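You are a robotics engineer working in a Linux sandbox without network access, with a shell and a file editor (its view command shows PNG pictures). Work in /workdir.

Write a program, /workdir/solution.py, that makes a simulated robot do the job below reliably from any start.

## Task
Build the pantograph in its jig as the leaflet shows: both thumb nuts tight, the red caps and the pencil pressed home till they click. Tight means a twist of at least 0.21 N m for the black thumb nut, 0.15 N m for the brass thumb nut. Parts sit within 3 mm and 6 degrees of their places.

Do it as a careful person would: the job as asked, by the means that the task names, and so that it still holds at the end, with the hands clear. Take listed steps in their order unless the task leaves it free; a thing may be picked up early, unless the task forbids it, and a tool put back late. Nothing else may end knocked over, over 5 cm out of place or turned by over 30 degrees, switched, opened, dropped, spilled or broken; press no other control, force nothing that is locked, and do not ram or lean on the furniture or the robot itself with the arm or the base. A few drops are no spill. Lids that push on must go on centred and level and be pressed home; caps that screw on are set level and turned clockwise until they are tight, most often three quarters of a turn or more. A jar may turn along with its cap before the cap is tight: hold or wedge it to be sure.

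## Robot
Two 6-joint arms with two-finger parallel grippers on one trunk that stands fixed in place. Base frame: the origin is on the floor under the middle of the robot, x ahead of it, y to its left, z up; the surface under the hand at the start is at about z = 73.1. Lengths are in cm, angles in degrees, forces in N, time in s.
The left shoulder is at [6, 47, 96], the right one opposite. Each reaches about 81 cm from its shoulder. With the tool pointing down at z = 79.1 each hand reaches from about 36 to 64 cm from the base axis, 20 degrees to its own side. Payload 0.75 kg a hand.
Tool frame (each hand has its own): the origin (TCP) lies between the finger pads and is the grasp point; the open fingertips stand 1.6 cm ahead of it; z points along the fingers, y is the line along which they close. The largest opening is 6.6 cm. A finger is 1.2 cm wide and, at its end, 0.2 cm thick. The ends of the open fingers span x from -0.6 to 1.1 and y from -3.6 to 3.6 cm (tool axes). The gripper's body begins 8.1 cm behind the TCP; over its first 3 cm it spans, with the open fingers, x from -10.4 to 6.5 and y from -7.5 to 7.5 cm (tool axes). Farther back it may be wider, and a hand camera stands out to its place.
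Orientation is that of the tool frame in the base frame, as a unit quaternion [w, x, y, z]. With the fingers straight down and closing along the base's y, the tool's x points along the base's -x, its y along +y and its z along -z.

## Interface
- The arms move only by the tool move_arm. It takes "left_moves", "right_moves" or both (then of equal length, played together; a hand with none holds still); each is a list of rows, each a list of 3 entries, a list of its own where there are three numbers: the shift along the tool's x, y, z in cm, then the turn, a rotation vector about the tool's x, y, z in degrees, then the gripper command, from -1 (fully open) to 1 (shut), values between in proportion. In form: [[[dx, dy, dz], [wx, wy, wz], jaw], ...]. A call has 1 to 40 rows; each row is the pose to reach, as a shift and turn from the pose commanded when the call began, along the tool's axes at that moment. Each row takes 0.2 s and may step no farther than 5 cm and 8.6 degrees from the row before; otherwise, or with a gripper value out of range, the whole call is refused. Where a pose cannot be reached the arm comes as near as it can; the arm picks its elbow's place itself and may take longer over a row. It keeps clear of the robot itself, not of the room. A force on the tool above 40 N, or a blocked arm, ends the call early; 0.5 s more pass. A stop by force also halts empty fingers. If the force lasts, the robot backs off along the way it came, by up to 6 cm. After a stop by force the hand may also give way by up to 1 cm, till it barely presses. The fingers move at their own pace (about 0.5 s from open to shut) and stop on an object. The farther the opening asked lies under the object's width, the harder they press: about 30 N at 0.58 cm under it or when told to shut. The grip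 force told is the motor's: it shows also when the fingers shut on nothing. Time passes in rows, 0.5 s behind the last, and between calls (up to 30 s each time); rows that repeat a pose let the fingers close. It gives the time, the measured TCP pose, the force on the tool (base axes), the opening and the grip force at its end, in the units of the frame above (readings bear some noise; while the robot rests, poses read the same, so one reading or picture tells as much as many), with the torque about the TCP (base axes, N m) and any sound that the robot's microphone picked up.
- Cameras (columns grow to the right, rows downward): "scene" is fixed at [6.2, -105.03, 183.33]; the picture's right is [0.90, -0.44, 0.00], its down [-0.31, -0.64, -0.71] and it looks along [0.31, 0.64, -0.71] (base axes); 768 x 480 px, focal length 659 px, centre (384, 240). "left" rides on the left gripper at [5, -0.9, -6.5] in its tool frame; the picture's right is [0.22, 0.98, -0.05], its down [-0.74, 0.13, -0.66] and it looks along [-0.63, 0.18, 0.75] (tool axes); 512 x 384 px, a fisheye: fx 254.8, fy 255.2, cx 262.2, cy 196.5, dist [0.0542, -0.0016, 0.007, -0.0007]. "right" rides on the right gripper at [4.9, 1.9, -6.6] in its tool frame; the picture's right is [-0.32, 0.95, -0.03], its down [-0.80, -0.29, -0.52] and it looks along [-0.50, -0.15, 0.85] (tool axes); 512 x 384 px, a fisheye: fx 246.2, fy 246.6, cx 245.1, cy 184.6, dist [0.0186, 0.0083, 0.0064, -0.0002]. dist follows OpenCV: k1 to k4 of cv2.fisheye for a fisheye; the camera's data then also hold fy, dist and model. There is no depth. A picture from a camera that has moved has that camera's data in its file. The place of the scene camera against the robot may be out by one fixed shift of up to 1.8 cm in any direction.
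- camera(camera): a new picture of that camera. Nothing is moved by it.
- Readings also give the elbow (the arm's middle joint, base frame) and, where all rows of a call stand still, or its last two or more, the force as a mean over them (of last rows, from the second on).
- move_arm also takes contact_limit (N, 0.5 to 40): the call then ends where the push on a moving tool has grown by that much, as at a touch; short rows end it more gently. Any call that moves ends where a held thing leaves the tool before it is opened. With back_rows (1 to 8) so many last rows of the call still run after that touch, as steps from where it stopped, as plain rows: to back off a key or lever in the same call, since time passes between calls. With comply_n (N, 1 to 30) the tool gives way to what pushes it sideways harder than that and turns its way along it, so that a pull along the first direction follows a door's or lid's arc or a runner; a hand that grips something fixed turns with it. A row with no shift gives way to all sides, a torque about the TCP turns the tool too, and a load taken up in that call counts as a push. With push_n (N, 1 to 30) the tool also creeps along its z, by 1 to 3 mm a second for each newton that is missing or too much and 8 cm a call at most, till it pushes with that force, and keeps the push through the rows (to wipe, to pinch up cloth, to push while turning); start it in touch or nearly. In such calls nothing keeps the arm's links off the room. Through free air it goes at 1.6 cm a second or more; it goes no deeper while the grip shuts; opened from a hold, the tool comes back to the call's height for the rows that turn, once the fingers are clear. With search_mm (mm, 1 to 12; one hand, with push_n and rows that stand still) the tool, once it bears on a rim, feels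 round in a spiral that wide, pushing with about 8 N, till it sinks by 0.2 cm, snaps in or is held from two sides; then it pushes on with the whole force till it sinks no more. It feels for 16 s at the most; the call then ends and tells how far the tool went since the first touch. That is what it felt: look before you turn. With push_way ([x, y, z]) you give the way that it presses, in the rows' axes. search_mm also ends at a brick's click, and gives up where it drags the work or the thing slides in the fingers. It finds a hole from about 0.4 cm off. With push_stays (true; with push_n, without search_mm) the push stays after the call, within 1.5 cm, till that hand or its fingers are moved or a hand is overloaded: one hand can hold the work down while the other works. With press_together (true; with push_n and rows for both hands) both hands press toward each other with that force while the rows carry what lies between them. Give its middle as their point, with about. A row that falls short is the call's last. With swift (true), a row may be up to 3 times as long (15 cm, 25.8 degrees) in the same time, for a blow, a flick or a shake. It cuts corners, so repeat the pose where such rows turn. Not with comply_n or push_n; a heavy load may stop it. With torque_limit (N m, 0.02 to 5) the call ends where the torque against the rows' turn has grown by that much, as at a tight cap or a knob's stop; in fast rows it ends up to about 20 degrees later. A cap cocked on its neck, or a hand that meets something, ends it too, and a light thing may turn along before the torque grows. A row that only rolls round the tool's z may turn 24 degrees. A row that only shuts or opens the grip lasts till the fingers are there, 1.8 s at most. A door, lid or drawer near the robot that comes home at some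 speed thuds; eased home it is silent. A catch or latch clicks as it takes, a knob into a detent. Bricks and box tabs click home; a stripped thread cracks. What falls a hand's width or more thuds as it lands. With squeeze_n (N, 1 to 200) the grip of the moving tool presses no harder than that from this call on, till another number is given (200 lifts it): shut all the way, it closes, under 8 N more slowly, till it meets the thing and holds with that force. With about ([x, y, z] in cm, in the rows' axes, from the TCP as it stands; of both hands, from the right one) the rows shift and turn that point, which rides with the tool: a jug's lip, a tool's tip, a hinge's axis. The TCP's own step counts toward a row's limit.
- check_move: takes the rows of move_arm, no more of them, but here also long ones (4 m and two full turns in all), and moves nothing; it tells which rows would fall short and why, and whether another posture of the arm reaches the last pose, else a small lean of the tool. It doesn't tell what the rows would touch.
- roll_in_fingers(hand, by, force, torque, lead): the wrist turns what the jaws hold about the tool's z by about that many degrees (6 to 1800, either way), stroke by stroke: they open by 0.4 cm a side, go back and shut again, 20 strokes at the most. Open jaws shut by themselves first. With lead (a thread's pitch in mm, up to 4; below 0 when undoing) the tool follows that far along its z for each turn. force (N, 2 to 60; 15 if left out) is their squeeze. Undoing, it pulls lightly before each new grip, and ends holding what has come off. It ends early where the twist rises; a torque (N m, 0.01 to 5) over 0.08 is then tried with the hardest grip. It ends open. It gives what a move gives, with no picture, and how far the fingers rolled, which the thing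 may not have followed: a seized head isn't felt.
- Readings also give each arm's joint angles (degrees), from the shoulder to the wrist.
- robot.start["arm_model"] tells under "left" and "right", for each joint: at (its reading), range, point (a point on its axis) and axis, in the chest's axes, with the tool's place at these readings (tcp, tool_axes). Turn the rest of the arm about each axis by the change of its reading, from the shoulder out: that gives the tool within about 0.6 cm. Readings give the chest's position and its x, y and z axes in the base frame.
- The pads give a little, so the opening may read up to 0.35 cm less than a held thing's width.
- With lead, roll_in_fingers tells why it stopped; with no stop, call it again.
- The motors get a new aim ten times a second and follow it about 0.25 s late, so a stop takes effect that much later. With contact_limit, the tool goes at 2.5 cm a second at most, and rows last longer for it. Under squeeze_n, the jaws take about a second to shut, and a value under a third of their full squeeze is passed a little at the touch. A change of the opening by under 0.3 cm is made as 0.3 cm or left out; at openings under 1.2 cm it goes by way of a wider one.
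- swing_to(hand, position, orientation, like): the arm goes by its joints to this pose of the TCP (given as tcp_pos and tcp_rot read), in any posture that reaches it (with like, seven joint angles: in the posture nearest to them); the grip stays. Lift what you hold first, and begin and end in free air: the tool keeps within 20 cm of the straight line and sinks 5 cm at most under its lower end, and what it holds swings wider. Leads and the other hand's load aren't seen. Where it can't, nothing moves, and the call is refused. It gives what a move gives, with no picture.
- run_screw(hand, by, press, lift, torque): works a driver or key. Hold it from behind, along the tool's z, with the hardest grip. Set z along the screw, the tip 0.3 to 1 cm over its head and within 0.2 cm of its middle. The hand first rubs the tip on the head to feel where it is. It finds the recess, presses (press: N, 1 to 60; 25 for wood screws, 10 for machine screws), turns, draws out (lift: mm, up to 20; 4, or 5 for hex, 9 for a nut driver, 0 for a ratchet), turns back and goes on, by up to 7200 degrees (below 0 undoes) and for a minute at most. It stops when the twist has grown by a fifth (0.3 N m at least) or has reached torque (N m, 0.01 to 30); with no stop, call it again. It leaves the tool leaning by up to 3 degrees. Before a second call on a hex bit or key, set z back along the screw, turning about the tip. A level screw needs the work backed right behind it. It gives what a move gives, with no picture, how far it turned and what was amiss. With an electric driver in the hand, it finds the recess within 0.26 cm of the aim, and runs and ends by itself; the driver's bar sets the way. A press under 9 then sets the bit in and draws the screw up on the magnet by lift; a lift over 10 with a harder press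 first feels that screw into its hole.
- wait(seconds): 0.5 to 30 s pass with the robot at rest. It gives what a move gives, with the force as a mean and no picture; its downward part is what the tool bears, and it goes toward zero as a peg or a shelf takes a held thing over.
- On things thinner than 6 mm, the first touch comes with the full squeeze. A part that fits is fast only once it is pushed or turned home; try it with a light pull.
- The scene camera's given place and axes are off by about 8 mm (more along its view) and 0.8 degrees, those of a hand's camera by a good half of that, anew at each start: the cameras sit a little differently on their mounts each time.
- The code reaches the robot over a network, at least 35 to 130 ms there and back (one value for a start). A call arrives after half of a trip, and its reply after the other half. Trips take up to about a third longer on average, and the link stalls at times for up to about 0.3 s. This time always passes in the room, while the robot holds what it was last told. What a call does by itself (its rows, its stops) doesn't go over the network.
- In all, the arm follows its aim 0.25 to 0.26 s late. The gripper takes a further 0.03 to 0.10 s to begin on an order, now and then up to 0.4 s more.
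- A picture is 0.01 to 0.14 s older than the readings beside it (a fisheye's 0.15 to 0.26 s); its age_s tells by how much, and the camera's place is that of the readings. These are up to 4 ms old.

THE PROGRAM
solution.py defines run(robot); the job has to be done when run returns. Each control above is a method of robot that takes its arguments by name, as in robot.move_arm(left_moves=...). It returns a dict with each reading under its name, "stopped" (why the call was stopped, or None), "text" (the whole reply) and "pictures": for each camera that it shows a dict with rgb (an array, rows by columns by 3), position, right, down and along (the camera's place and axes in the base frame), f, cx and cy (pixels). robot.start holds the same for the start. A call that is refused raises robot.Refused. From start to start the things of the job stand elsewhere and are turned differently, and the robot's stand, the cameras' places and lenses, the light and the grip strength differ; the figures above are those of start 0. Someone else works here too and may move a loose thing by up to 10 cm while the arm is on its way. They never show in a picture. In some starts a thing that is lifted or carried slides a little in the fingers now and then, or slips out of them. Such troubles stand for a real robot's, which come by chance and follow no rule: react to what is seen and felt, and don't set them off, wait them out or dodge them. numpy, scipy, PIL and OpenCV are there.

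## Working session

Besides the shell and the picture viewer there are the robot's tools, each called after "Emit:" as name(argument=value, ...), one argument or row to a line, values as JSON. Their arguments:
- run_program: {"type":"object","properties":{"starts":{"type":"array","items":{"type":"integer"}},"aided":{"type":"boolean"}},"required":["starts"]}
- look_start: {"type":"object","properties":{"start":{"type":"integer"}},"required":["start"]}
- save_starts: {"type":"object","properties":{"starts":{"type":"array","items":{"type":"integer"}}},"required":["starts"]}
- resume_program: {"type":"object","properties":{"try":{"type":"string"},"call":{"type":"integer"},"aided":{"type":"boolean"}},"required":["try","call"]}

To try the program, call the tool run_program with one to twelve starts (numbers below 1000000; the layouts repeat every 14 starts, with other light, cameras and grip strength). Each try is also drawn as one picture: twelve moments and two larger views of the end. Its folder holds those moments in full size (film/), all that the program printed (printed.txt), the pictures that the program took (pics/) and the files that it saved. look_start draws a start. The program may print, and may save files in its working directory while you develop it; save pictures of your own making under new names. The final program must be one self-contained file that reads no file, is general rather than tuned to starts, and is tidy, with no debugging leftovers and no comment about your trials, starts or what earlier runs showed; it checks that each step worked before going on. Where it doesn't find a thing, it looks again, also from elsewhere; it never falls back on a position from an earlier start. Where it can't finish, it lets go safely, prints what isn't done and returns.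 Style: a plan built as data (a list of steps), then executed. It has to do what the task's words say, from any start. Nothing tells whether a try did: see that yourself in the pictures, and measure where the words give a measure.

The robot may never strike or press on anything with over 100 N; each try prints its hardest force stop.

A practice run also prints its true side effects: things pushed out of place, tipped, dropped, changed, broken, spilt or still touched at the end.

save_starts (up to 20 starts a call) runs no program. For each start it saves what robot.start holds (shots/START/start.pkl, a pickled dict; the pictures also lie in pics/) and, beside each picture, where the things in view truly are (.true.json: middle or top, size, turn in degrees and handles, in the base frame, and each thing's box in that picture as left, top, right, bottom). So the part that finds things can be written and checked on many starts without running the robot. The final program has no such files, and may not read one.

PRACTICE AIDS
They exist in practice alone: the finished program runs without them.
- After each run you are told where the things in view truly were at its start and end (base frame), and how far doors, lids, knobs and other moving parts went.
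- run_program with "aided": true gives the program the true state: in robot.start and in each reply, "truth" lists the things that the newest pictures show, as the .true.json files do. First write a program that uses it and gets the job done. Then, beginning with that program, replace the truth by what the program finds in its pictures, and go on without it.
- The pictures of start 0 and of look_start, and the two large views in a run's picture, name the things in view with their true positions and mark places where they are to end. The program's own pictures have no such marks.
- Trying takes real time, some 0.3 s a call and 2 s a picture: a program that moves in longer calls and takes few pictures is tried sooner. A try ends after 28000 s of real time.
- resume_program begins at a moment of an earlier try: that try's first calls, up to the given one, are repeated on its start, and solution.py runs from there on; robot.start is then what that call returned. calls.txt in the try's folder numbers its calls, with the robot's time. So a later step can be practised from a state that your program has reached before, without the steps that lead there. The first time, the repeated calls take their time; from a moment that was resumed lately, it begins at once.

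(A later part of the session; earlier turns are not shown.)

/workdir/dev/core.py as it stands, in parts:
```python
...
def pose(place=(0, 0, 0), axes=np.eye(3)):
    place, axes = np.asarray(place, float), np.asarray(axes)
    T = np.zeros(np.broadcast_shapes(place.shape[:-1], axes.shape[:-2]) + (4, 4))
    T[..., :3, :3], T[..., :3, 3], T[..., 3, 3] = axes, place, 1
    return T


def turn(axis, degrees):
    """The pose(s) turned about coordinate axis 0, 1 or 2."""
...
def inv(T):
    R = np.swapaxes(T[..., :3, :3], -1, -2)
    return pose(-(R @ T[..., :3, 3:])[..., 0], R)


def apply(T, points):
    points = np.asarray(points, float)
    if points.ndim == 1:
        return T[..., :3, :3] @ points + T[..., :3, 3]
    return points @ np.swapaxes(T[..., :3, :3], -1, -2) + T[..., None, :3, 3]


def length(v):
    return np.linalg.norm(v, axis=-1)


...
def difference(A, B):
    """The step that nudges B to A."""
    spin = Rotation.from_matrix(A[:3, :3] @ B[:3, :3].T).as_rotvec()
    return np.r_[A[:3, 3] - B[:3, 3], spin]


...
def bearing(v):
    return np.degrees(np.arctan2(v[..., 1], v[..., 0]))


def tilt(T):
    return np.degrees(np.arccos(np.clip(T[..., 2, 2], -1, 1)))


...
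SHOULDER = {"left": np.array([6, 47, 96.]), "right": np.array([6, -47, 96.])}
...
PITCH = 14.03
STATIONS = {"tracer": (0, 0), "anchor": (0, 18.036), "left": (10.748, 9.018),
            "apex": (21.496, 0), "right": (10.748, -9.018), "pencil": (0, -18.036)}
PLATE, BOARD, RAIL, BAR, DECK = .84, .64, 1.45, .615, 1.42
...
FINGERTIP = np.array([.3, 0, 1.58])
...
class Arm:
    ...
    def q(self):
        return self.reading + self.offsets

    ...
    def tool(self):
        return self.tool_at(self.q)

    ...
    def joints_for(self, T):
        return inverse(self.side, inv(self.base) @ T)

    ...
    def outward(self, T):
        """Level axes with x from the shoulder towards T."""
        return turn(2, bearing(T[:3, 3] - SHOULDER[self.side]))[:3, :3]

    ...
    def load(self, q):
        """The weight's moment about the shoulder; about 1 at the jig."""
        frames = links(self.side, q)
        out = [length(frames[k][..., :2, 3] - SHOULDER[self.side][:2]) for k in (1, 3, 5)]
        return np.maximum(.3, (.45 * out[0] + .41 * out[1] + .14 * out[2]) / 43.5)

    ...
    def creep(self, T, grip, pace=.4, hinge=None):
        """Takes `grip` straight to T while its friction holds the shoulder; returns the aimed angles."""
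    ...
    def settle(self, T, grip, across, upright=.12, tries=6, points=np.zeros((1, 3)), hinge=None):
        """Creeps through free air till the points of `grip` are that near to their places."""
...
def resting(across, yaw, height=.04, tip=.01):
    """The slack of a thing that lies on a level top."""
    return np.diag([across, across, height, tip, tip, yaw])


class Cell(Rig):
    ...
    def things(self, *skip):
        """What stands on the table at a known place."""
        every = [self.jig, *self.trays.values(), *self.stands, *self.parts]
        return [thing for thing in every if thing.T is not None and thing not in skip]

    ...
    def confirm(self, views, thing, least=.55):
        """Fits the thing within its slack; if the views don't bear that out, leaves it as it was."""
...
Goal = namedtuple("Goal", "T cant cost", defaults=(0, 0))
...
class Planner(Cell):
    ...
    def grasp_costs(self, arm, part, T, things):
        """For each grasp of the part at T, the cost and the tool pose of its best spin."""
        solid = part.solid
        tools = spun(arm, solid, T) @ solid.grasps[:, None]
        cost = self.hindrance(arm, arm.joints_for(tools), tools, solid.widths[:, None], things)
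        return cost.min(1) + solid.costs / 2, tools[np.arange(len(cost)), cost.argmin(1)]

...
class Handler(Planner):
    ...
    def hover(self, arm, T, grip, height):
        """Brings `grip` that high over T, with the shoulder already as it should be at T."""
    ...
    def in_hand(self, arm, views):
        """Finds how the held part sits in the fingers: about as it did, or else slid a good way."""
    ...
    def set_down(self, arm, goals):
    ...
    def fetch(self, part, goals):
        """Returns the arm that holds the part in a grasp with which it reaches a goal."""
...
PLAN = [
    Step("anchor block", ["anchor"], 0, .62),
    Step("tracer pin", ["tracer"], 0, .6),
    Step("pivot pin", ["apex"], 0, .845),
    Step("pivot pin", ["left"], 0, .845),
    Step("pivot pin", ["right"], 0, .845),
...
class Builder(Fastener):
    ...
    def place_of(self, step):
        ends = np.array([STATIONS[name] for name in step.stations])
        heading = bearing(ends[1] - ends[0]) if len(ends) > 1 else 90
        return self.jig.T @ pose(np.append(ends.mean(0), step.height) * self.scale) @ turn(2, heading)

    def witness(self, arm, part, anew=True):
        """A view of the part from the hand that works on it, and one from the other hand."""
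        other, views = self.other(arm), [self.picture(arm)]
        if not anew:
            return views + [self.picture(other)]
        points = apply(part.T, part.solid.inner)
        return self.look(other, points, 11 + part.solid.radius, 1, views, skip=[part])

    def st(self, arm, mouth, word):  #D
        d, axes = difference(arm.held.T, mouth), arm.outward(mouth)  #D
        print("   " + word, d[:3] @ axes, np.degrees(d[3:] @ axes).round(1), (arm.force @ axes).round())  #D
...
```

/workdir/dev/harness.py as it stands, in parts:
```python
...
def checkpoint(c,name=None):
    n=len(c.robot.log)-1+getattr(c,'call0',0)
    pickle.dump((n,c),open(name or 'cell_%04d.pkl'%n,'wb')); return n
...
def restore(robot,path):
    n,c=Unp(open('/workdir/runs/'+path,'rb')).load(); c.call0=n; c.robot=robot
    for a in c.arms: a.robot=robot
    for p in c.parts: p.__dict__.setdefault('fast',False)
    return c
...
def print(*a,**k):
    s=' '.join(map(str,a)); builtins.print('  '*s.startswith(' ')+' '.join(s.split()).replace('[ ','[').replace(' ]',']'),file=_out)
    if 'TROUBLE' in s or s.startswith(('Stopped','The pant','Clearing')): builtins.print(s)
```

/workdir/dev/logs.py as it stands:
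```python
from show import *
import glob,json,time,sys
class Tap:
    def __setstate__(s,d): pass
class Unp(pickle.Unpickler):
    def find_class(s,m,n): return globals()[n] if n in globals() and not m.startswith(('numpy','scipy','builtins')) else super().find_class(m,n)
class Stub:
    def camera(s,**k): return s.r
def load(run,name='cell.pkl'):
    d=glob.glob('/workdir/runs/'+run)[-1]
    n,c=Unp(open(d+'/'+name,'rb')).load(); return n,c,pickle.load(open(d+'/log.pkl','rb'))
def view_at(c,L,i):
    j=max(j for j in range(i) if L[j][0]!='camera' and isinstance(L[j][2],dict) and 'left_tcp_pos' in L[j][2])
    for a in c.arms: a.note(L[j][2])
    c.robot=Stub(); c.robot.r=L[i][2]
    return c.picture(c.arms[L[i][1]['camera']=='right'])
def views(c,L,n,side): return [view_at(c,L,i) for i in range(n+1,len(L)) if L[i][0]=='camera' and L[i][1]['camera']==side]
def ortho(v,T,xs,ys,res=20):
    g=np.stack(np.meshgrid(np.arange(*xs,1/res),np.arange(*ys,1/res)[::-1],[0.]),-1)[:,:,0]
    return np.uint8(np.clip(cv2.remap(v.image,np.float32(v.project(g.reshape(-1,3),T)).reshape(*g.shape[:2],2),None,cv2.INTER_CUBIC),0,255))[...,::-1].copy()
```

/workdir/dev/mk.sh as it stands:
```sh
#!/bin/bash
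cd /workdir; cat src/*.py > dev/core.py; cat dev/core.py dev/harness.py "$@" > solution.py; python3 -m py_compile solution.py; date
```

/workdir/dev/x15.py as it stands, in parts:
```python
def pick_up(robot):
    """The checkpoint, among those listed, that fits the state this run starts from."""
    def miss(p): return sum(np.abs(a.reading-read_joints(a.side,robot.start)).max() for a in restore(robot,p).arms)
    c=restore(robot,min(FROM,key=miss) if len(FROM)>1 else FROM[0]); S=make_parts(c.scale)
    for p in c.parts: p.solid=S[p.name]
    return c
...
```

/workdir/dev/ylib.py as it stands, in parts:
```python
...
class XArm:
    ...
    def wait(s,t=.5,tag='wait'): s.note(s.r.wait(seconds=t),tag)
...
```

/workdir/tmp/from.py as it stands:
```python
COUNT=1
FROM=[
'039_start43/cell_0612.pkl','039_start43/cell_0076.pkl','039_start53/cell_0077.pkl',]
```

```bash
cd /workdir && sed -n 175,261p src/20_solids.py | cut -c1-200; cat dev/harness.py dev/ed.py dev/from.sh dev/x15.py dev/sum.py
```

```text
        point, width, angle, depth, pitch, cost = map(np.array, zip(*(
            (hold.point, hold.width * scale, angle, depth, pitch, cost) for hold in holds
            for angle in hold.bearings for depth, cost in hold.depths.items() for pitch in PITCHES)))
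        grasps = (pose(point * scale) @ turn(2, angle) @ turn(1, 180 - pitch)
                  @ pose(np.outer(depth * scale, Z) - FINGERTIP))
        finger = grasps @ pose(np.outer(width / 2 + .15, Y))
        fits = FINGER.distance(apply(inv(finger), self.cloud)).min(1) > .1
        fits &= self.distance(apply(finger, FINGER.corners)).min(1) > .1
        self.grasps, self.widths, self.costs = grasps[fits], width[fits], cost[fits]

    def find_stances(self):
        """Its poses at rest on the level z = 0, the upright one first."""
        downs, stances = [-Z], [np.eye(4)]
        planes = np.unique(ConvexHull(self.corners).equations.round(4), axis=0)
        for down, level in zip(planes[:, :3], planes[:, 3]):
            height = -(down @ self.balance + level)
            face = self.corners[self.corners @ down + level > -.005]
            stands = (planes @ np.append(self.balance + height * down, 1)).max() < .002
            known = (apply(self.spins, down) @ np.array(downs).T).max() > .98
            if stands and not known and length(np.ptp(face, axis=0)) > .6 * height:
                T = turn(1, np.degrees(np.arccos(-down[2]))) @ turn(2, -bearing(down))
                stances.append(pose(-apply(T, self.middle) * (1, 1, 0) - level * Z) @ T)
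                downs.append(down)
        return stances

    def headings(self, stance, step):
        """The stance, turned about the vertical in all ways that differ."""
        period = 360 / self.symmetry if abs(stance[2, 2]) > .999 else 360
        return turn(2, np.arange(0, 1 if period < 20 else period, step)) @ stance


def bar(colour, half, holes, offsets):
    ends = [lathe((.985, 0), (.985, BAR), at=(x, 0), sides=18) for x in (-half, half)]
    rims = [(colour, ring(radius, BAR, (x, 0))) for x, radius in holes]
    holds = [Hold((x, 0, BAR / 2), 1.97, (0, 180), {depth: cost + x * x / 6})
             for x in offsets for depth, cost in ((.55, 0), (.12, 1.5), (-.12, 3))]
    return [(colour, np.vstack(ends))], rims, 2 if half < PITCH else 1, holds


def nut(colour, radius, hub, bore):
    return ([(colour, lathe((radius, .48), (radius, 1.56))), (colour, lathe((hub, 0), (hub, .48)))],
            [(colour, ring(bore, 1.56)), (colour, ring(bore, 0)[::-1])],
            ROUND, [axial(1.02, 2 * radius, {.55: 0, .25: 1.5})])


def axial(z, width, depths, bearings=(0,)):
    return Hold((0, 0, z), width, bearings, depths)


# The parts that stand upright only in their stands, and how high they sit in them.
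POINTED = {"pencil": .48, "tracer pin": .05}


def make_parts(scale):
    """The parts, each with its origin under its middle as it stands upright."""
    inner = [(x, .355) for x in (-PITCH / 3, 0, PITCH / 3)]
    plank, rims, _, holds = bar("pale wood", PITCH, inner + [(-PITCH, .355)], range(-6, 10, 3))
    shapes = {
        "anchor block": ([("grey", box(2.275, 1.66, (0, 1.4))),
                          ("steel", lathe((.355, 1.4), (.355, 2.92), (.25, 3.04)))], [], 2,
                         [axial(2.5, .71, {.65: 9, .3: 10}, range(0, 180, 30)),
                          axial(1.3, 3.32, {.45: 0}), axial(1.3, 4.55, {.45: .5}, (90,))]),
        "tracer pin": ([("brass", box(.69, .69, (.66, 1.4))), ("black", lathe((.05, 0), (.26, .66))),
                        ("brass", lathe((.22, 1.4), (.22, 2.6))),
                        ("brass", lathe((.295, 2.6), (.295, 3.43), (.23, 3.51)))], [], 4,
                       [axial(2.7, .58, {.9: 0, .4: 1.5}, range(0, 90, 15))]),
        "pivot pin": ([("white", lathe((.72, 0), (.72, 1.36))),
                       ("white", lathe((.3, 1.36), (.3, 3.48), (.15, 3.675)))], [], ROUND,
                      [axial(2.6, .6, {.9: 0, .4: 1.5}), axial(3.2, .6, {.4: 2.5, .2: 5})]),
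        "anchor bar": bar("pale wood", PITCH, inner + [(-PITCH, .45), (PITCH, .355)], range(-6, 7, 3)),
        "short bar": bar("red wood", PITCH / 2, [(-PITCH / 2, .365), (PITCH / 2, .365)], (-3, 0, 3)),
        "pencil bar": (plank + [("brass", lathe((.78, BAR), (.78, 2.07), at=(PITCH, 0)))],
                       rims + [("brass", ring(.415, 2.07, (PITCH, 0)))], 1, holds),
        "red cap": ([("red", lathe((.82, 0), (.82, 1.28), (.66, 1.46)))], [("red", ring(.33, 0)[::-1])],
                    ROUND, [axial(.95, 1.64, {.6: 0}), axial(.7, 1.64, {.4: 1}),
                            axial(1.15, 1.64, {.2: 3, 0: 7, -.2: 12})]),
        "brass thumb nut": nut("brass", 1.27, .6, .315),
        "black thumb nut": nut("black", 1.62, .75, .415),
        "pencil": ([("green", lathe((.365, 1.), (.365, 8.77))), ("green", lathe((.66, 4.1), (.66, 5.55))),
                    ("pale wood", lathe((.04, 0), (.36, 1.)))], [], ROUND,
                   [axial(7., .73, {.9: 0}), axial(4.9, 1.32, {.35: 2})]),
        "pencil stand": ([("tube", lathe((.76, 0), (.76, 4.6)))], [], ROUND, []),
        "tracer stand": ([("wood", box(1.395, 1.395, (0, 1.17)))], [], 4, []),
    }
    return {name: Part(*shape, scale) for name, shape in shapes.items()}


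# ---- development harness (not part of the final program)
import pickle, time, sys, traceback, os
np.set_printoptions(precision=2,suppress=True,linewidth=200)
class Tap:
    """Logs every call and reply."""
    def __init__(s,robot): s._r=robot; s.Refused=robot.Refused; s.start=robot.start; s.log=[('start',{},dict(robot.start))]; s.truth={}
    def __getstate__(s): return {}
    def __setstate__(s,d): pass
    def __getattr__(s,name):
        if name.startswith('_'): raise AttributeError(name)
        def call(**k):
            try: r=getattr(s._r,name)(**k)
            except s.Refused as e: s.log.append((name,k,str(e))); print('   REFUSED',name,e); raise
            s.log.append((name,k,dict(r)))
            if r.get('truth') is not None: s.truth=r['truth']
            if name!='camera':
                extra=[l for l in r['text'].split('\n') if not l.startswith(('left_','right_','clock','chest','stops so far','stopped in')) and 'joints allow' not in l]
                if extra or r['stopped']: print('   [%d] %s:'%(len(s.log)-1,name),r['stopped'],extra)
            return r
        return call
job=run
def run(robot):
    import types; sys.modules.setdefault(__name__,types.ModuleType(__name__)).__dict__.update(globals())
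    tap=Tap(robot); t=time.process_time()
    try: main(tap)
    except Exception as e: builtins.print('CRASH',repr(e),[(f.name,f.lineno) for f in traceback.extract_tb(e.__traceback__)][2:])
    finally:
        print('cpu',round(time.process_time()-t),'calls',len(tap.log)-1)
        if getattr(robot,'replay',False) is not True: pickle.dump(tap.log,open('log.pkl','wb')); pickle.dump(SNAPS,open('snaps.pkl','wb'))
def checkpoint(c,name=None):
    n=len(c.robot.log)-1+getattr(c,'call0',0)
    pickle.dump((n,c),open(name or 'cell_%04d.pkl'%n,'wb')); return n
class Unp(pickle.Unpickler):
    def find_class(s,m,n): return globals()[n] if n in globals() and not m.startswith(('numpy','scipy','builtins')) else super().find_class(m,n)
def restore(robot,path):
    n,c=Unp(open('/workdir/runs/'+path,'rb')).load(); c.call0=n; c.robot=robot
    for a in c.arms: a.robot=robot
    for p in c.parts: p.__dict__.setdefault('fast',False)
    return c
SNAPS=[]
def snap(c,views,thing,tag=''):
    """Keeps small crops of the views with their camera data."""
    n=len(c.robot.log)-1+getattr(c,'call0',0)
    SNAPS.append(dict(n=n,tag=tag,name=thing.name,T=thing.T,match=thing.match,scale=c.scale,jig=c.jig.T,views=[(np.uint8(np.clip(v.image+.5,0,255)),v.free,v.T,v.focal,v.centre,v.bend,v.white) for v in views]))
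_confirm=Cell.confirm
def confirm(c,views,thing,*a,**k):
    ok=_confirm(c,views,thing,*a,**k)
    if thing in c.parts: snap(c,views,thing,sys._getframe(1).f_code.co_name+('' if ok else ' NO'))
    return ok
Cell.confirm=confirm
_balance=View.balance
def balance(v,white): v.white=white; _balance(v,white)
View.balance=balance
import builtins
_out=open('trace.txt','w',buffering=1)
def print(*a,**k):
    s=' '.join(map(str,a)); builtins.print('  '*s.startswith(' ')+' '.join(s.split()).replace('[ ','[').replace(' ]',']'),file=_out)
    if 'TROUBLE' in s or s.startswith(('Stopped','The pant','Clearing')): builtins.print(s)
"""Tiny editing helpers."""
import re
def sub(f,a,b,n=1):
    p='/workdir/'+f; s=open(p).read(); assert a in s,(f,a[:60]); assert n!=1 or s.count(a)==1,('many',f,a[:60]); open(p,'w').write(s.replace(a,b))
def put(f,text):
    """Replace the def/class of the same name and indentation."""
    text=text.strip('\n'); m=re.match(r'( *)(def|class) (\w+)',text); p='/workdir/'+f; s=open(p).read()
    a=re.search(r'^%s%s %s\b'%m.groups(),s,re.M); assert a,(f,m.group(3))
    b=re.search(r'\n+(?= {0,%d}[^ \n])|\n*\Z'%len(m.group(1)),s[a.start():])
    open(p,'w').write(s[:a.start()]+text+s[a.start()+b.start():])
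#!/bin/bash
# [X=script] from.sh COUNT 027_start13:417 ...
cd /workdir; n=$1; shift; (echo "COUNT=$n"; echo "FROM=["; for a in "$@"; do printf "'%s/cell_%04d.pkl'," ${a%:*} ${a#*:}; done; echo "]") > tmp/from.py; dev/mk.sh dev/x15.py $X tmp/from.py
def pick_up(robot):
    """The checkpoint, among those listed, that fits the state this run starts from."""
    def miss(p): return sum(np.abs(a.reading-read_joints(a.side,robot.start)).max() for a in restore(robot,p).arms)
    c=restore(robot,min(FROM,key=miss) if len(FROM)>1 else FROM[0]); S=make_parts(c.scale)
    for p in c.parts: p.solid=S[p.name]
    return c
def main(robot):
    if 'left_tcp_pos' not in robot.start: robot.start=robot.wait(seconds=.5)
    c=pick_up(robot)
    for st in PLAN[sum(p.built for p in c.parts):][:COUNT]:
        print(checkpoint(c),st.part,st.stations)
        c.carry_out(st)
    print(checkpoint(c))
import sys,glob,re
for d in sorted(glob.glob('/workdir/runs/%s*'%sys.argv[1]),key=lambda d:int(d.split('start')[1])):
    t=open(d+'/trace.txt').read(); out=[]
    for k,b in enumerate(re.split(r'\n(?=\d+ )',t)):
        m=re.match(r'(\d+) (\w+) ?(\w*)',b)
        if not m: continue
        F=re.findall(r'  F(\d+) ',b); s='%s:%s%s'%(m[1],m[2][:2],m[3][:1])
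        for w,l,n in (('picked','g',1),('  grip','L',1),('settled','p',1),('TROUBLE','T!',0),('seated False','S!',0),('in_hand failed','H!',0),('passed its limit','F!',0),('  stroke','s',0),('thud','thud',0),('pop','pop',0),('left the tool','slip',0)):
            if b.count(w)>n: s+=' %s%d'%(l,b.count(w))
        out.append(s+(' F'+F[-1] if F else ''))
    print(d[14:],'(%d)'%(int(d.split('start')[1])%14),'|'.join(out))
```

```bash
cd /workdir && ls shots/2 shots/2/pics runs/043_start2 runs/043_start2/film | head -60
```

```text
runs/043_start2:
calls.txt
cell_0076.pkl
cell_0100.pkl
cell_0110.pkl
film
film.png
log.pkl
pics
printed.txt
snaps.pkl
solution.py
trace.txt

runs/043_start2/film:
00_0s.png
01_28s.png
02_43s.png
03_67s.png
04_99s.png
05_111s.png
06_133s.png
07_153s.png
08_190s.png
09_236s.png
10_270s.png
11_308s.png

shots/2:
pics
start.pkl

shots/2/pics:
000_left.json
000_left.png
000_left.true.json
000_right.json
000_right.png
000_right.true.json
000_scene.json
000_scene.png
000_scene.true.json
```

View /workdir/runs/043_start2/film/11_308s.png

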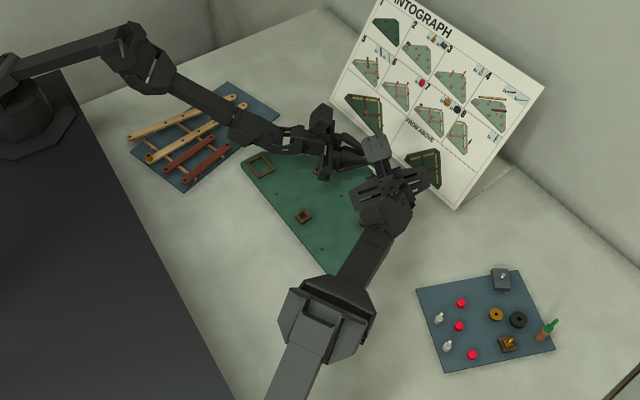

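```bash
cd /workdir && cat runs/043_start2/trace.txt | tail -20; cat runs/043_start5/trace.txt | tail -20; ls runs/039_start42/film; python3 -c "
import json
d=json.load(open('shots/2/pics/000_scene.true.json'))
for t in (d if isinstance(d,list) else d.get('things',d)): print(t)
" | cut -c1-260
```

```text
76
  picked right w 0.45/0.57 m 0.70 lean 5 [0.04 0.01 1.59] [0.07 0.03 1.61]
  picked left w 0.45/0.57 m 0.57 lean 25 [-0.01 -0.05 2.85] [-0.01 -0.08 2.85]
  grip True [0.05 -0. -0.05 -0.34 0.49 0.2] [-37.1 70. 40.3 0.4 14.7 -0.1] -37.5
100
  settled [0. -0.07 0.61] [0.1 4.7 -0.] [10. -0. -2.]
  landed [0.06 0.06 0.28] [0.2 1.2 0.2] [10. -0. -2.]
  landed [0.02 -0.04 0.11] [0.3 -2.4 0.1] [11. 0. -3.]
  landed [-0.11 -0.05 -0.1] [0.3 -2.5 0.1] [16. -2. -4.]
  TRUE held [-0.98 1.36 2.13] tilt 46 [73.6, 77.3]
  TRUE free [-0.88 1.26 1.93] tilt 49 [73.4, 77.1]
  TRUE later [-0.88 1.26 1.93] tilt 49 [73.4, 77.1]
110
cpu 21 calls 110
76
  picked right w 0.49/0.58 m 0.71 lean 40 [0.14 0.18 2.73] [-0.01 0.25 2.82]
  grip True [0.02 -0.08 -0.07 -0.76 0.02 0.91] [37.1 69.4 42.1 3.7 11.4 -1.9] -25.0
86
  settled [0.11 -0.04 0.72] [-0.6 2.9 -1.2] [11. -3. -3.]
  landed [0.06 0.04 0.37] [-0.6 -1.8 -1.3] [10. -1. -2.]
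  landed [0.04 -0.07 0.34] [-0.4 -1.8 -1.] [9. 3. -2.]
  landed [-0.14 -0.05 0.03] [-0.3 -1.4 -0.8] [7. 2. -1.]
  TRUE held [-0.83 -0.3 2.28] tilt 29 [73.8, 77.8]
  TRUE free [-0.73 -0.3 1.88] tilt 37 [73.4, 77.4]
  TRUE later [-0.73 -0.3 1.88] tilt 37 [73.4, 77.4]
98
cpu 27 calls 98
00_0s.png
01_50s.png
02_118s.png
03_194s.png
04_290s.png
05_417s.png
06_651s.png
07_897s.png
08_1113s.png
09_1303s.png
10_1610s.png
11_1824s.png
{'name': 'anchor block', 'centre': [72.4, -33.1, 74.6], 'size': [4.3, 3.1, 2.9], 'yaw': -126.0, 'tilt': 0, 'foot_top_z': [73.1, 76.0], 'box': [589, 322, 614, 350]}
{'name': 'tracer pin', 'centre': [64.0, -43.3, 74.8], 'size': [1.4, 1.4, 3.3], 'yaw': 71.0, 'tilt': 0, 'foot_top_z': [73.2, 76.5], 'box': [604, 405, 616, 418]}
{'name': 'pivot pin', 'centre': [58.9, -31.7, 74.9], 'size': [1.3, 1.3, 3.5], 'yaw': 148.0, 'tilt': 0, 'foot_top_z': [73.1, 76.6], 'box': [528, 367, 537, 375]}
{'name': 'pivot pin', 'centre': [56.5, -32.9, 74.9], 'size': [1.3, 1.3, 3.5], 'yaw': 11.0, 'tilt': 0, 'foot_top_z': [73.1, 76.6], 'box': [521, 375, 532, 389]}
{'name': 'pivot pin', 'centre': [54.4, -37.7, 74.9], 'size': [1.3, 1.3, 3.5], 'yaw': -144.0, 'tilt': 0, 'foot_top_z': [73.1, 76.6], 'box': [531, 408, 542, 422]}
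{'name': 'anchor bar', 'centre': [37.9, 40.2, 74.3], 'size': [28.4, 1.9, 0.6], 'yaw': 179.0, 'tilt': 0, 'foot_top_z': [74.0, 74.6], 'box': [151, 127, 247, 170]}
{'name': 'pencil bar', 'centre': [39.0, 33.6, 75.0], 'size': [28.4, 1.9, 2.0], 'yaw': -171.0, 'tilt': 0, 'foot_top_z': [74.0, 75.9], 'box': [174, 151, 249, 197]}
{'name': 'short bar', 'centre': [34.3, 28.6, 74.3], 'size': [15.1, 1.9, 0.6], 'yaw': 15.0, 'tilt': 0, 'foot_top_z': [74.0, 74.6], 'box': [194, 161, 255, 209]}
{'name': 'short bar', 'centre': [36.4, 24.0, 74.3], 'size': [15.1, 1.9, 0.6], 'yaw': -161.0, 'tilt': 0, 'foot_top_z': [74.0, 74.6], 'box': [217, 171, 272, 222]}
{'name': 'black thumb nut', 'centre': [69.0, -41.1, 73.9], 'size': [3.0, 3.0, 1.5], 'yaw': -176.0, 'tilt': 0, 'foot_top_z': [73.1, 74.6], 'box': [611, 373, 633, 395]}
{'name': 'brass thumb nut', 'centre': [66.1, -38.1, 73.9], 'size': [2.4, 2.4, 1.5], 'yaw': -10.0, 'tilt': 0, 'foot_top_z': [73.1, 74.6], 'box': [586, 370, 604, 387]}
{'name': 'pivot cap', 'centre': [62.3, -32.7, 73.8], 'size': [1.5, 1.5, 1.4], 'yaw': -97.0, 'tilt': 0, 'foot_top_z': [73.1, 74.5], 'box': [547, 358, 559, 370]}
{'name': 'pivot cap', 'centre': [58.9, -35.9, 73.8], 'size': [1.5, 1.5, 1.4], 'yaw': -167.0, 'tilt': 0, 'foot_top_z': [73.1, 74.5], 'box': [545, 385, 557, 398]}
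{'name': 'pivot cap', 'centre': [57.3, -41.3, 73.8], 'size': [1.5, 1.5, 1.4], 'yaw': -101.0, 'tilt': 0, 'foot_top_z': [73.1, 74.5], 'box': [560, 419, 573, 432]}
{'name': 'green pencil', 'centre': [70.0, -45.6, 77.7], 'size': [1.2, 1.2, 8.3], 'yaw': 159.0, 'tilt': 0, 'foot_top_z': [73.6, 81.9], 'box': [652, 382, 671, 400]}
{'name': 'parts board', 'centre': [64.3, -37.1, 75.0], 'size': [16.7, 21.6, 4.9], 'yaw': -111.0, 'tilt': 0, 'foot_top_z': [72.5, 77.5], 'box': [498, 324, 668, 448]}
```

```bash
cd /workdir
cat dev/t4.py | head -40; cat > dev/t10.py <<'E'
import sys,glob
exec(open('/workdir/dev/core.py').read()); exec(open('/workdir/dev/harness.py').read().split('import builtins')[0])
for s in (2,5):
    c=restore(None,'043_start%d/cell_0076.pkl'%s); J=c.jig.T
    print(s,J[:3,3],bearing(J[:3,0]),{k:[round(float(length((apply(J,np.append(v,0)*c.scale)-SHOULDER[a.side])[:2])),1) for a in c.arms] for k,v in {**STATIONS,'p':(11,-4)}.items()})
    A=apply(J,np.array([21.496,0,3.5])*c.scale); arm=c.arms[0]
    for name,half in (('short bar',PITCH/2),('anchor bar',PITCH)):
        b=[p for p in c.parts if p.name==name][0]
        here=c.grasp_costs(arm,b,b.T,c.things(b))[0]
        for roll in (0,40,-40):
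          for yaw in (-30,-15,0,15,30):
            T=pose(A,arm.outward(pose(A)))@turn(2,yaw)@turn(0,roll)@pose(-half*c.scale*X)
            cost,tools=c.grasp_costs(arm,b,T,c.things(b)); k=(cost+here).argmin()
            print('  ',name,roll,yaw,'%.1f %.1f'%(cost[k],here[k]),apply(inv(T)@tools[k],FINGERTIP).round(1),round(180-tilt(b.solid.grasps[k])),arm.joints_for(tools[k]).round())
E
cat src/*.py > dev/core.py; cd dev; python3 t10.py
```

```text
from logs import *
def world(path):
    n,c=Unp(open('/workdir/runs/'+path,'rb')).load(); S=make_parts(c.scale)
    for p in c.parts: p.solid=S[p.name]; p.__dict__.setdefault('setbacks',0); p.__dict__.setdefault('built',False)
    for a in c.arms: a.reading=PARKED.copy()
    return c
if __name__=='__main__':
  for run in sys.argv[2:]:
    c=world(sorted(glob.glob('/workdir/runs/'+run+'/cell_0*.pkl'))[0][14:]); print('==',run)
    for k,st in enumerate(PLAN):
        G=c.place_of(st); p=min([p for p in c.parts if p.name==st.part and not p.built],key=lambda p:length(p.middle-G[:3,3])); t=time.time(); s=''
        if sys.argv[1]=='all' or k in eval(sys.argv[1]):
          try:
            for _ in range(3):
                h=c.next_hop(p,c.goals(st)); a=h.arm; T0=p.T@h.grasp; a.held=p; a.grip=inv(h.grasp); a.width=h.width
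                try: g=c.placing(a,c.goals(st) if h.to is None else [h.to]); p.T=canted(a,g)
                finally: a.held=None
                s+=' %s lean %d tip %s q %s ->%s cant %s'%(a.side[0],180-tilt(T0)+.5,apply(h.grasp,FINGERTIP)[::2].round(1),a.joints_for(T0)[[2,5]].round(),a.joints_for(p.T@h.grasp)[1:].round(),g.cant)
                if h.to is None: break
          except Failed as e: s+=str(e)
          print(st.part[:10],st.stations[-1],' '.join(s.split()),'t%.1f'%(time.time()-t))
        p.T=G; p.built=True
2 [47.37 -0.31 73.37] 2.103213444285388 {'tracer': [62.8, 62.4], 'anchor': [50.7, 75.6], 'left': [64.0, 75.6], 'apex': [77.3, 77.8], 'right': [75.9, 64.6], 'pencil': [76.8, 51.4], 'p': [72.6, 67.6]}
   short bar 0 -30 3.7 5.4 [-2.5 -0.  -0.1] 40 [-26.  67.  39. -35.  47.  60.]
   short bar 0 -15 3.8 2.3 [-2.6 -0.  -0.2] 30 [ -32.   63.   45.  -14.   45. -152.]
   short bar 0 0 1.5 4.7 [ 0.3 -0.  -0.1] 40 [-37.  63.  48.   1.  29.  -0.]
   short bar 0 15 3.7 2.3 [-2.6 -0.  -0.2] 30 [-42.  63.  45.  15.  45. 152.]
   short bar 0 30 3.8 5.4 [-2.5 -0.  -0.1] 40 [-48.  68.  39.  36.  47. -60.]
   short bar 40 -30 12.1 3.5 [ 0.3  0.  -0.2] 30 [-39.  64.  51.  41.  24.   7.]
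   short bar 40 -15 12.6 4.1 [ 0.3  0.  -0.1] 35 [-43.  65.  50.  56.  32. -19.]
   short bar 40 0 13.9 4.8 [-2.5 -0.  -0.1] 35 [-49.  66.  48.  59.  48. -33.]
   short bar 40 15 19.5 8.9 [-2.9  0.   0.4] 50 [-53.  69.  48.  72.  52. -55.]
   short bar 40 30 inf inf [-2.8  0.   0.8] 180 [-31.  nan  nan  nan  nan  nan]
   short bar -40 -30 inf inf [-2.8 -0.   0.8] 180 [-43.  nan  nan  nan  nan  nan]
   short bar -40 -15 17.4 8.9 [-2.9 -0.   0.4] 50 [-21.  69.  48. -72.  52.  55.]
   short bar -40 0 13.6 4.8 [-2.5 -0.  -0.1] 35 [-26.  66.  48. -58.  47.  33.]
   short bar -40 15 12.7 4.1 [ 0.3 -0.  -0.1] 35 [-31.  65.  50. -56.  31.  19.]
   short bar -40 30 12.1 3.5 [ 0.3 -0.  -0.2] 30 [-35.  64.  51. -40.  23.  -8.]
   anchor bar 0 -30 2.7 2.1 [-2.6 -0.  -0.2] 25 [ -24.   59.   52.  -21.   53. -127.]
   anchor bar 0 -15 3.2 1.9 [-2.7  0.  -0.2] 20 [ -31.   53.   61.   -9.   47. -153.]
   anchor bar 0 0 6.6 3.8 [-2.5 -0.  -0.1] 45 [ -37.   44.   91.  -19.   -1. -161.]
   anchor bar 0 15 3.1 1.9 [-2.7 -0.  -0.2] 20 [-44.  53.  61.  10.  47. 153.]
   anchor bar 0 30 2.7 2.1 [-2.6 -0.  -0.2] 25 [-50.  59.  51.  22.  53. 127.]
   anchor bar 40 -30 15.9 2.1 [-2.6 -0.  -0.2] 25 [-35.  49.  82.  72.  17. 156.]
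   anchor bar 40 -15 14.6 1.9 [-2.7  0.  -0.2] 20 [-44.  52.  74.  59.  40. 153.]
   anchor bar 40 0 14.2 1.9 [-2.7 -0.  -0.2] 20 [-51.  59.  59.  51.  60. 147.]
   anchor bar 40 15 14.7 2.2 [-2.6 -0.  -0.2] 30 [-56.  66.  47.  53.  69. 136.]
   anchor bar 40 30 inf inf [-5.7  0.   0.8] 180 [-35.  nan  nan  nan  nan  nan]
   anchor bar -40 -30 inf inf [-5.7  0.   0.8] 180 [-39.  nan  nan  nan  nan  nan]
   anchor bar -40 -15 14.6 2.2 [-2.6 -0.  -0.2] 30 [ -18.   66.   47.  -52.   69. -136.]
   anchor bar -40 0 14.2 1.9 [-2.7 -0.  -0.2] 20 [ -24.   59.   59.  -51.   59. -148.]
   anchor bar -40 15 14.6 1.9 [-2.7 -0.  -0.2] 20 [ -30.   52.   74.  -58.   40. -153.]
   anchor bar -40 30 16.0 2.1 [-2.6 -0.  -0.2] 25 [ -39.   49.   82.  -71.   16. -157.]
5 [46.32 -1.39 73.52] 2.424890952528195 {'tracer': [63.0, 60.9], 'anchor': [50.2, 74.5], 'left': [63.8, 74.5], 'apex': [77.5, 76.9], 'right': [76.4, 63.3], 'pencil': [77.7, 49.7], 'p': [72.8, 66.3]}
   short bar 0 -30 3.6 5.4 [-2.6 -0.  -0.1] 40 [-26.  67.  40. -35.  47.  60.]
   short bar 0 -15 2.8 3.3 [ 0.4 -0.  -0.1] 45 [ -32.   63.   52.  -34.   26. -133.]
   short bar 0 0 1.4 4.1 [ 0.3 -0.  -0.1] 40 [-38.  63.  48.   0.  29.  -0.]
   short bar 0 15 2.7 3.3 [ 0.4 -0.  -0.1] 45 [-44.  63.  52.  35.  26. 133.]
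   short bar 0 30 3.6 5.4 [-2.6 -0.  -0.1] 40 [-49.  67.  40.  36.  47. -60.]
   short bar 40 -30 12.6 2.4 [ 0.2 -0.  -0.2] 25 [-41.  67.  44.  38.  32.  10.]
   short bar 40 -15 12.5 3.7 [ 0.3 -0.  -0.1] 35 [-44.  65.  50.  56.  32. -19.]
   short bar 40 0 13.8 4.6 [-2.6 -0.  -0.1] 35 [-49.  66.  49.  59.  47. -34.]
   short bar 40 15 18.6 7.2 [-2.8 -0.   0.2] 50 [-54.  69.  48.  72.  52. -54.]
   short bar 40 30 inf inf [-2.9 -0.   0.8] 180 [-32.  nan  nan  nan  nan  nan]
   short bar -40 -30 inf inf [-2.9  0.   0.8] 180 [-44.  nan  nan  nan  nan  nan]
   short bar -40 -15 16.8 7.2 [-2.8  0.   0.2] 50 [-22.  69.  48. -72.  52.  54.]
   short bar -40 0 13.5 4.6 [-2.6  0.  -0.1] 35 [-26.  66.  49. -59.  47.  33.]
   short bar -40 15 12.6 3.7 [ 0.3 -0.  -0.1] 35 [-32.  65.  50. -56.  31.  19.]
   short bar -40 30 12.6 2.4 [ 0.2 -0.  -0.2] 25 [-35.  67.  44. -38.  32. -10.]
   anchor bar 0 -30 2.7 2.5 [ 0.2 -0.  -0.2] 25 [-27.  67.  35. -18.  60.  48.]
   anchor bar 0 -15 1.1 1.9 [ 0.2  0.  -0.2] 20 [-33.  61.  46.  -8.  55.  24.]
   anchor bar 0 0 0.8 1.9 [ 0.2  0.  -0.2] 20 [-38.  58.  51.   0.  51.  -0.]
   anchor bar 0 15 1.1 1.9 [ 0.2 -0.  -0.2] 20 [-43.  61.  46.   8.  55. -24.]
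   anchor bar 0 30 2.7 2.5 [ 0.2 -0.  -0.2] 25 [-49.  67.  35.  19.  60. -48.]
   anchor bar 40 -30 11.7 1.3 [ 0.1 -0.  -0.2] 10 [-41.  60.  55.  45.  44.   3.]
   anchor bar 40 -15 11.9 1.5 [ 0.1  0.  -0.2] 15 [-46.  61.  53.  48.  52. -13.]
   anchor bar 40 0 12.2 2.5 [ 0.2 -0.  -0.2] 25 [-51.  63.  52.  52.  57. -31.]
   anchor bar 40 15 16.6 5.0 [-5.7  0.  -0.2] 20 [-57.  68.  40.  45.  80. -38.]
   anchor bar 40 30 inf inf [-5.8 -0.   0.8] 180 [-36.  nan  nan  nan  nan  nan]
   anchor bar -40 -30 inf inf [-5.8 -0.   0.8] 180 [-39.  nan  nan  nan  nan  nan]
   anchor bar -40 -15 16.5 5.0 [-5.7  0.  -0.2] 20 [-19.  68.  40. -44.  80.  38.]
   anchor bar -40 0 12.2 2.5 [ 0.2  0.  -0.2] 25 [-25.  63.  52. -52.  57.  30.]
   anchor bar -40 15 11.9 1.5 [ 0.1  0.  -0.2] 15 [-30.  61.  53. -47.  52.  13.]
   anchor bar -40 30 11.7 1.3 [ 0.1  0.  -0.2] 10 [-35.  60.  55. -44.  44.  -3.]
```

```bash
cd /workdir && cat > dev/x22.py <<'E'
def tell(c,name,G,word=''):
    for cam in ('scene','left','right'):
        c.robot.camera(camera=cam)
        for t in c.robot.truth:
            if t['name']==name and length(np.array(t['centre'])-G[:3,3])<7:
                print('  TRUE',word,(np.array(t['centre'])-G[:3,3]),'tilt',t['tilt'],t['foot_top_z']); return
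def main(robot):
    if 'left_tcp_pos' not in robot.start: robot.start=robot.wait(seconds=.5)
    c=pick_up(robot); st=PLAN[2]; G=c.place_of(st); s=c.scale
    pin=min([p for p in c.parts if p.name==st.part],key=lambda p:length(p.middle-G[:3,3]))
    spot=c.jig.T@pose(np.array([11,-3,0])*s)
    c.set_down(c.fetch(pin,[Goal(spot)]),[Goal(spot)])
    bar=[p for p in c.parts if p.name=='short bar'][0]; left=c.arms[0]
    eye=pose(np.array([PITCH/2,0,BAR/2])*s)
    over=lambda T,h: pose(T[:3,3]+h*s*Z,left.outward(T))
    arm=c.fetch(bar,[Goal(over(G,3.5)@inv(eye))])
    if (arm.grip[:3,0]@Z)<0: arm.grip=arm.grip@turn(2,180); bar.T=arm.tool@arm.grip
    c.hover(arm,over(pin.T,2.7),arm.grip@eye,2.6)
    views=c.witness(arm,pin); seen=c.in_hand(arm,views)
    pin.slack=resting(.15,.01); print('  seen',seen,c.confirm(views,pin,.45),difference(pin.T,spot)[:3])
    print(checkpoint(c))
    grip=arm.grip@eye
    def st_(w,T): print('  ',w,(arm.tool@grip-T)[:3,3]@arm.outward(T),'tilt %.1f'%tilt(arm.tool@grip),arm.q.round(1))
    arm.settle(over(pin.T,4.3),grip,.06,.2); st_('settled',pin.T); tell(c,pin.name,pin.T)
    arm.creep(over(pin.T,3.5),grip,pace=.1); st_('on',pin.T); tell(c,pin.name,pin.T)
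    arm.creep(over(pin.T,2.6),grip,pace=.15); st_('down',pin.T); tell(c,pin.name,pin.T)
    print(checkpoint(c))
    for r in (15,30,45):
        arm.creep(over(pin.T,2.6)@turn(0,r),grip,hinge=Z); st_('roll',pin.T); tell(c,pin.name,pin.T)
    arm.creep(over(pin.T,3.4)@turn(0,45),grip,hinge=Z); st_('lift',pin.T); tell(c,pin.name,pin.T)
    robot.wait(seconds=20); tell(c,pin.name,pin.T)
    for r in (35,30,25,20,15,10):
        arm.creep(over(pin.T,3.4)@turn(0,r),grip,hinge=Z); st_('unroll',pin.T); tell(c,pin.name,pin.T)
E
X=dev/x22.py dev/from.sh 1 043_start2:76 043_start5:76
```

```text
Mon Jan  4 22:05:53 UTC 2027
```

Emit:
resume_program(
  try="043_start2",
  call=76,
  aided=true,
)

```text
start 2: the program ran to its end; ended at 328 s after 54 calls; force stops 0; side effects: pg short low is still touched; picture: runs/044_start2/film.png
truly, at the start (base frame, cm): anchor block middle [72.4, -33.1, 74.6], turned -126.0 degrees; tracer pin middle [64.0, -43.3, 74.8], turned 71.0 degrees; pivot pin middle [58.9, -31.7, 74.9], turned 148.0 degrees; pivot pin middle [56.5, -32.9, 74.9], turned 11.0 degrees; pivot pin middle [54.4, -37.7, 74.9], turned -144.0 degrees; anchor bar middle [37.9, 40.2, 74.3], turned 179.0 degrees; pencil bar middle [39.0, 33.6, 75.0], turned -171.0 degrees; short bar middle [34.3, 28.6, 74.3], turned 15.0 degrees; short bar middle [36.4, 24.0, 74.3], turned -161.0 degrees; black thumb nut middle [69.0, -41.1, 73.9], turned -176.0 degrees; brass thumb nut middle [66.1, -38.1, 73.9], turned -10.0 degrees; pivot cap middle [62.3, -32.7, 73.8], turned -97.0 degrees; pivot cap middle [58.9, -35.9, 73.8], turned -167.0 degrees; pivot cap middle [57.3, -41.3, 73.8], turned -101.0 degrees; green pencil middle [70.0, -45.6, 77.7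], turned 159.0 degrees; parts board middle [64.3, -37.1, 75.0], turned -111.0 degrees
truly, at the end (base frame, cm): anchor block middle [72.4, -33.1, 74.6], turned -126.0 degrees; tracer pin middle [64.0, -43.3, 74.8], turned 71.0 degrees; pivot pin middle [59.1, -1.9, 75.2], turned 160.0 degrees; pivot pin middle [56.5, -32.9, 74.9], turned 11.0 degrees; pivot pin middle [54.4, -37.7, 74.9], turned -144.0 degrees; anchor bar middle [37.9, 40.2, 74.3], turned 179.0 degrees; pencil bar middle [39.0, 33.6, 75.0], turned -171.0 degrees; short bar middle [54.8, 3.8, 76.7], turned 118.0 degrees; short bar middle [36.4, 24.0, 74.3], turned -161.0 degrees; black thumb nut middle [69.0, -41.1, 73.9], turned -176.0 degrees; brass thumb nut middle [66.1, -38.1, 73.9], turned -10.0 degrees; pivot cap middle [62.3, -32.7, 73.8], turned -97.0 degrees; pivot cap middle [58.9, -35.9, 73.8], turned -167.0 degrees; pivot cap middle [57.3, -41.3, 73.8], turned -101.0 degrees; green pencil middle [70.0, -45.6, 77.7], turned 159.0 degrees; leaflet middle [83.9, 7.0, 86.2], turned -84.0 degrees
```

```bash
cd /workdir && cat runs/044_start2/trace.txt
```

```text
  picked right w 0.45/0.57 m 0.68 lean 30 [0.4 0.04 1.66] [0.42 0.05 1.72]
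  picked left w 1.75/1.86 m 0.69 lean 40 [-0.35 -0. -0.09] [-0.33 -0. -0.11]
  seen True True [0.05 -0. 0.06]
102
  settled [-0.02 0.01 4.09] tilt 8.3 [-44.1 52.7 62.2 2.4 33.4 -1.3]
  TRUE [-0.12 0.56 1.77] tilt 0 [73.4, 76.9]
  on [0.01 -0.02 3.38] tilt 5.8 [-44.3 52.7 65.6 3.6 27.6 -2.7]
  TRUE [-0.12 0.56 1.77] tilt 0 [73.4, 76.9]
  down [-0. -0.08 2.58] tilt 0.6 [-44.2 52.5 71.5 5. 16.6 -4.2]
  TRUE [-0.12 0.56 1.77] tilt 0 [73.4, 76.9]
108
  roll [0.01 -0.16 2.54] tilt 14.6 [-43.4 52.5 73.6 13. 11.7 8.7]
  TRUE [-0.12 0.56 1.77] tilt 4 [73.4, 77.0]
  roll [-0.12 -0.14 2.64] tilt 29.2 [-41.7 52.4 76.5 21.5 3.3 21.1]
  TRUE [-0.02 0.66 1.77] tilt 17 [73.3, 77.2]
  roll [-0.46 -0.19 2.9] tilt 43.1 [-39.8 52.3 78.6 25.8 -4.4 36.6]
  TRUE [0.08 0.76 1.77] tilt 30 [73.3, 77.2]
  lift [-0.26 0.01 3.32] tilt 44.1 [-40.8 52.3 80.7 -6.4 -9.2 65.2]
  TRUE [0.48 0.86 1.77] tilt 21 [73.3, 77.2]
  TRUE [0.98 0.86 1.77] tilt 0 [73.4, 76.9]
  unroll [-0.08 0.01 3.08] tilt 35.1 [-41.3 52.4 78.9 -17. -3.8 65.2]
  TRUE [0.98 0.86 1.77] tilt 0 [73.4, 76.9]
  unroll [0.01 -0.1 3.02] tilt 29.7 [-41.2 52.4 77.4 -20.3 0.4 63.4]
  TRUE [1.08 0.86 1.77] tilt 0 [73.4, 76.9]
  unroll [0.08 -0.2 3.02] tilt 24.8 [-40.6 52.5 75. -22.7 6.3 62.5]
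  TRUE [1.08 0.86 1.77] tilt 0 [73.4, 76.9]
  unroll [-0.01 -0.13 3.05] tilt 19.4 [-39.8 52.5 73.3 -26.9 11.3 62.6]
  TRUE [1.08 0.86 1.77] tilt 0 [73.4, 76.9]
  unroll [0.03 -0.16 3.15] tilt 14.7 [-39.8 52.6 72. -24.9 14.5 55.3]
  TRUE [1.08 0.86 1.77] tilt 0 [73.4, 76.9]
  unroll [-0.03 0.09 3.08] tilt 9.7 [-39.7 52.6 71.1 -23.1 17.1 47.2]
  TRUE [1.18 0.86 1.77] tilt 2 [73.4, 76.9]
cpu 2 calls 54
```

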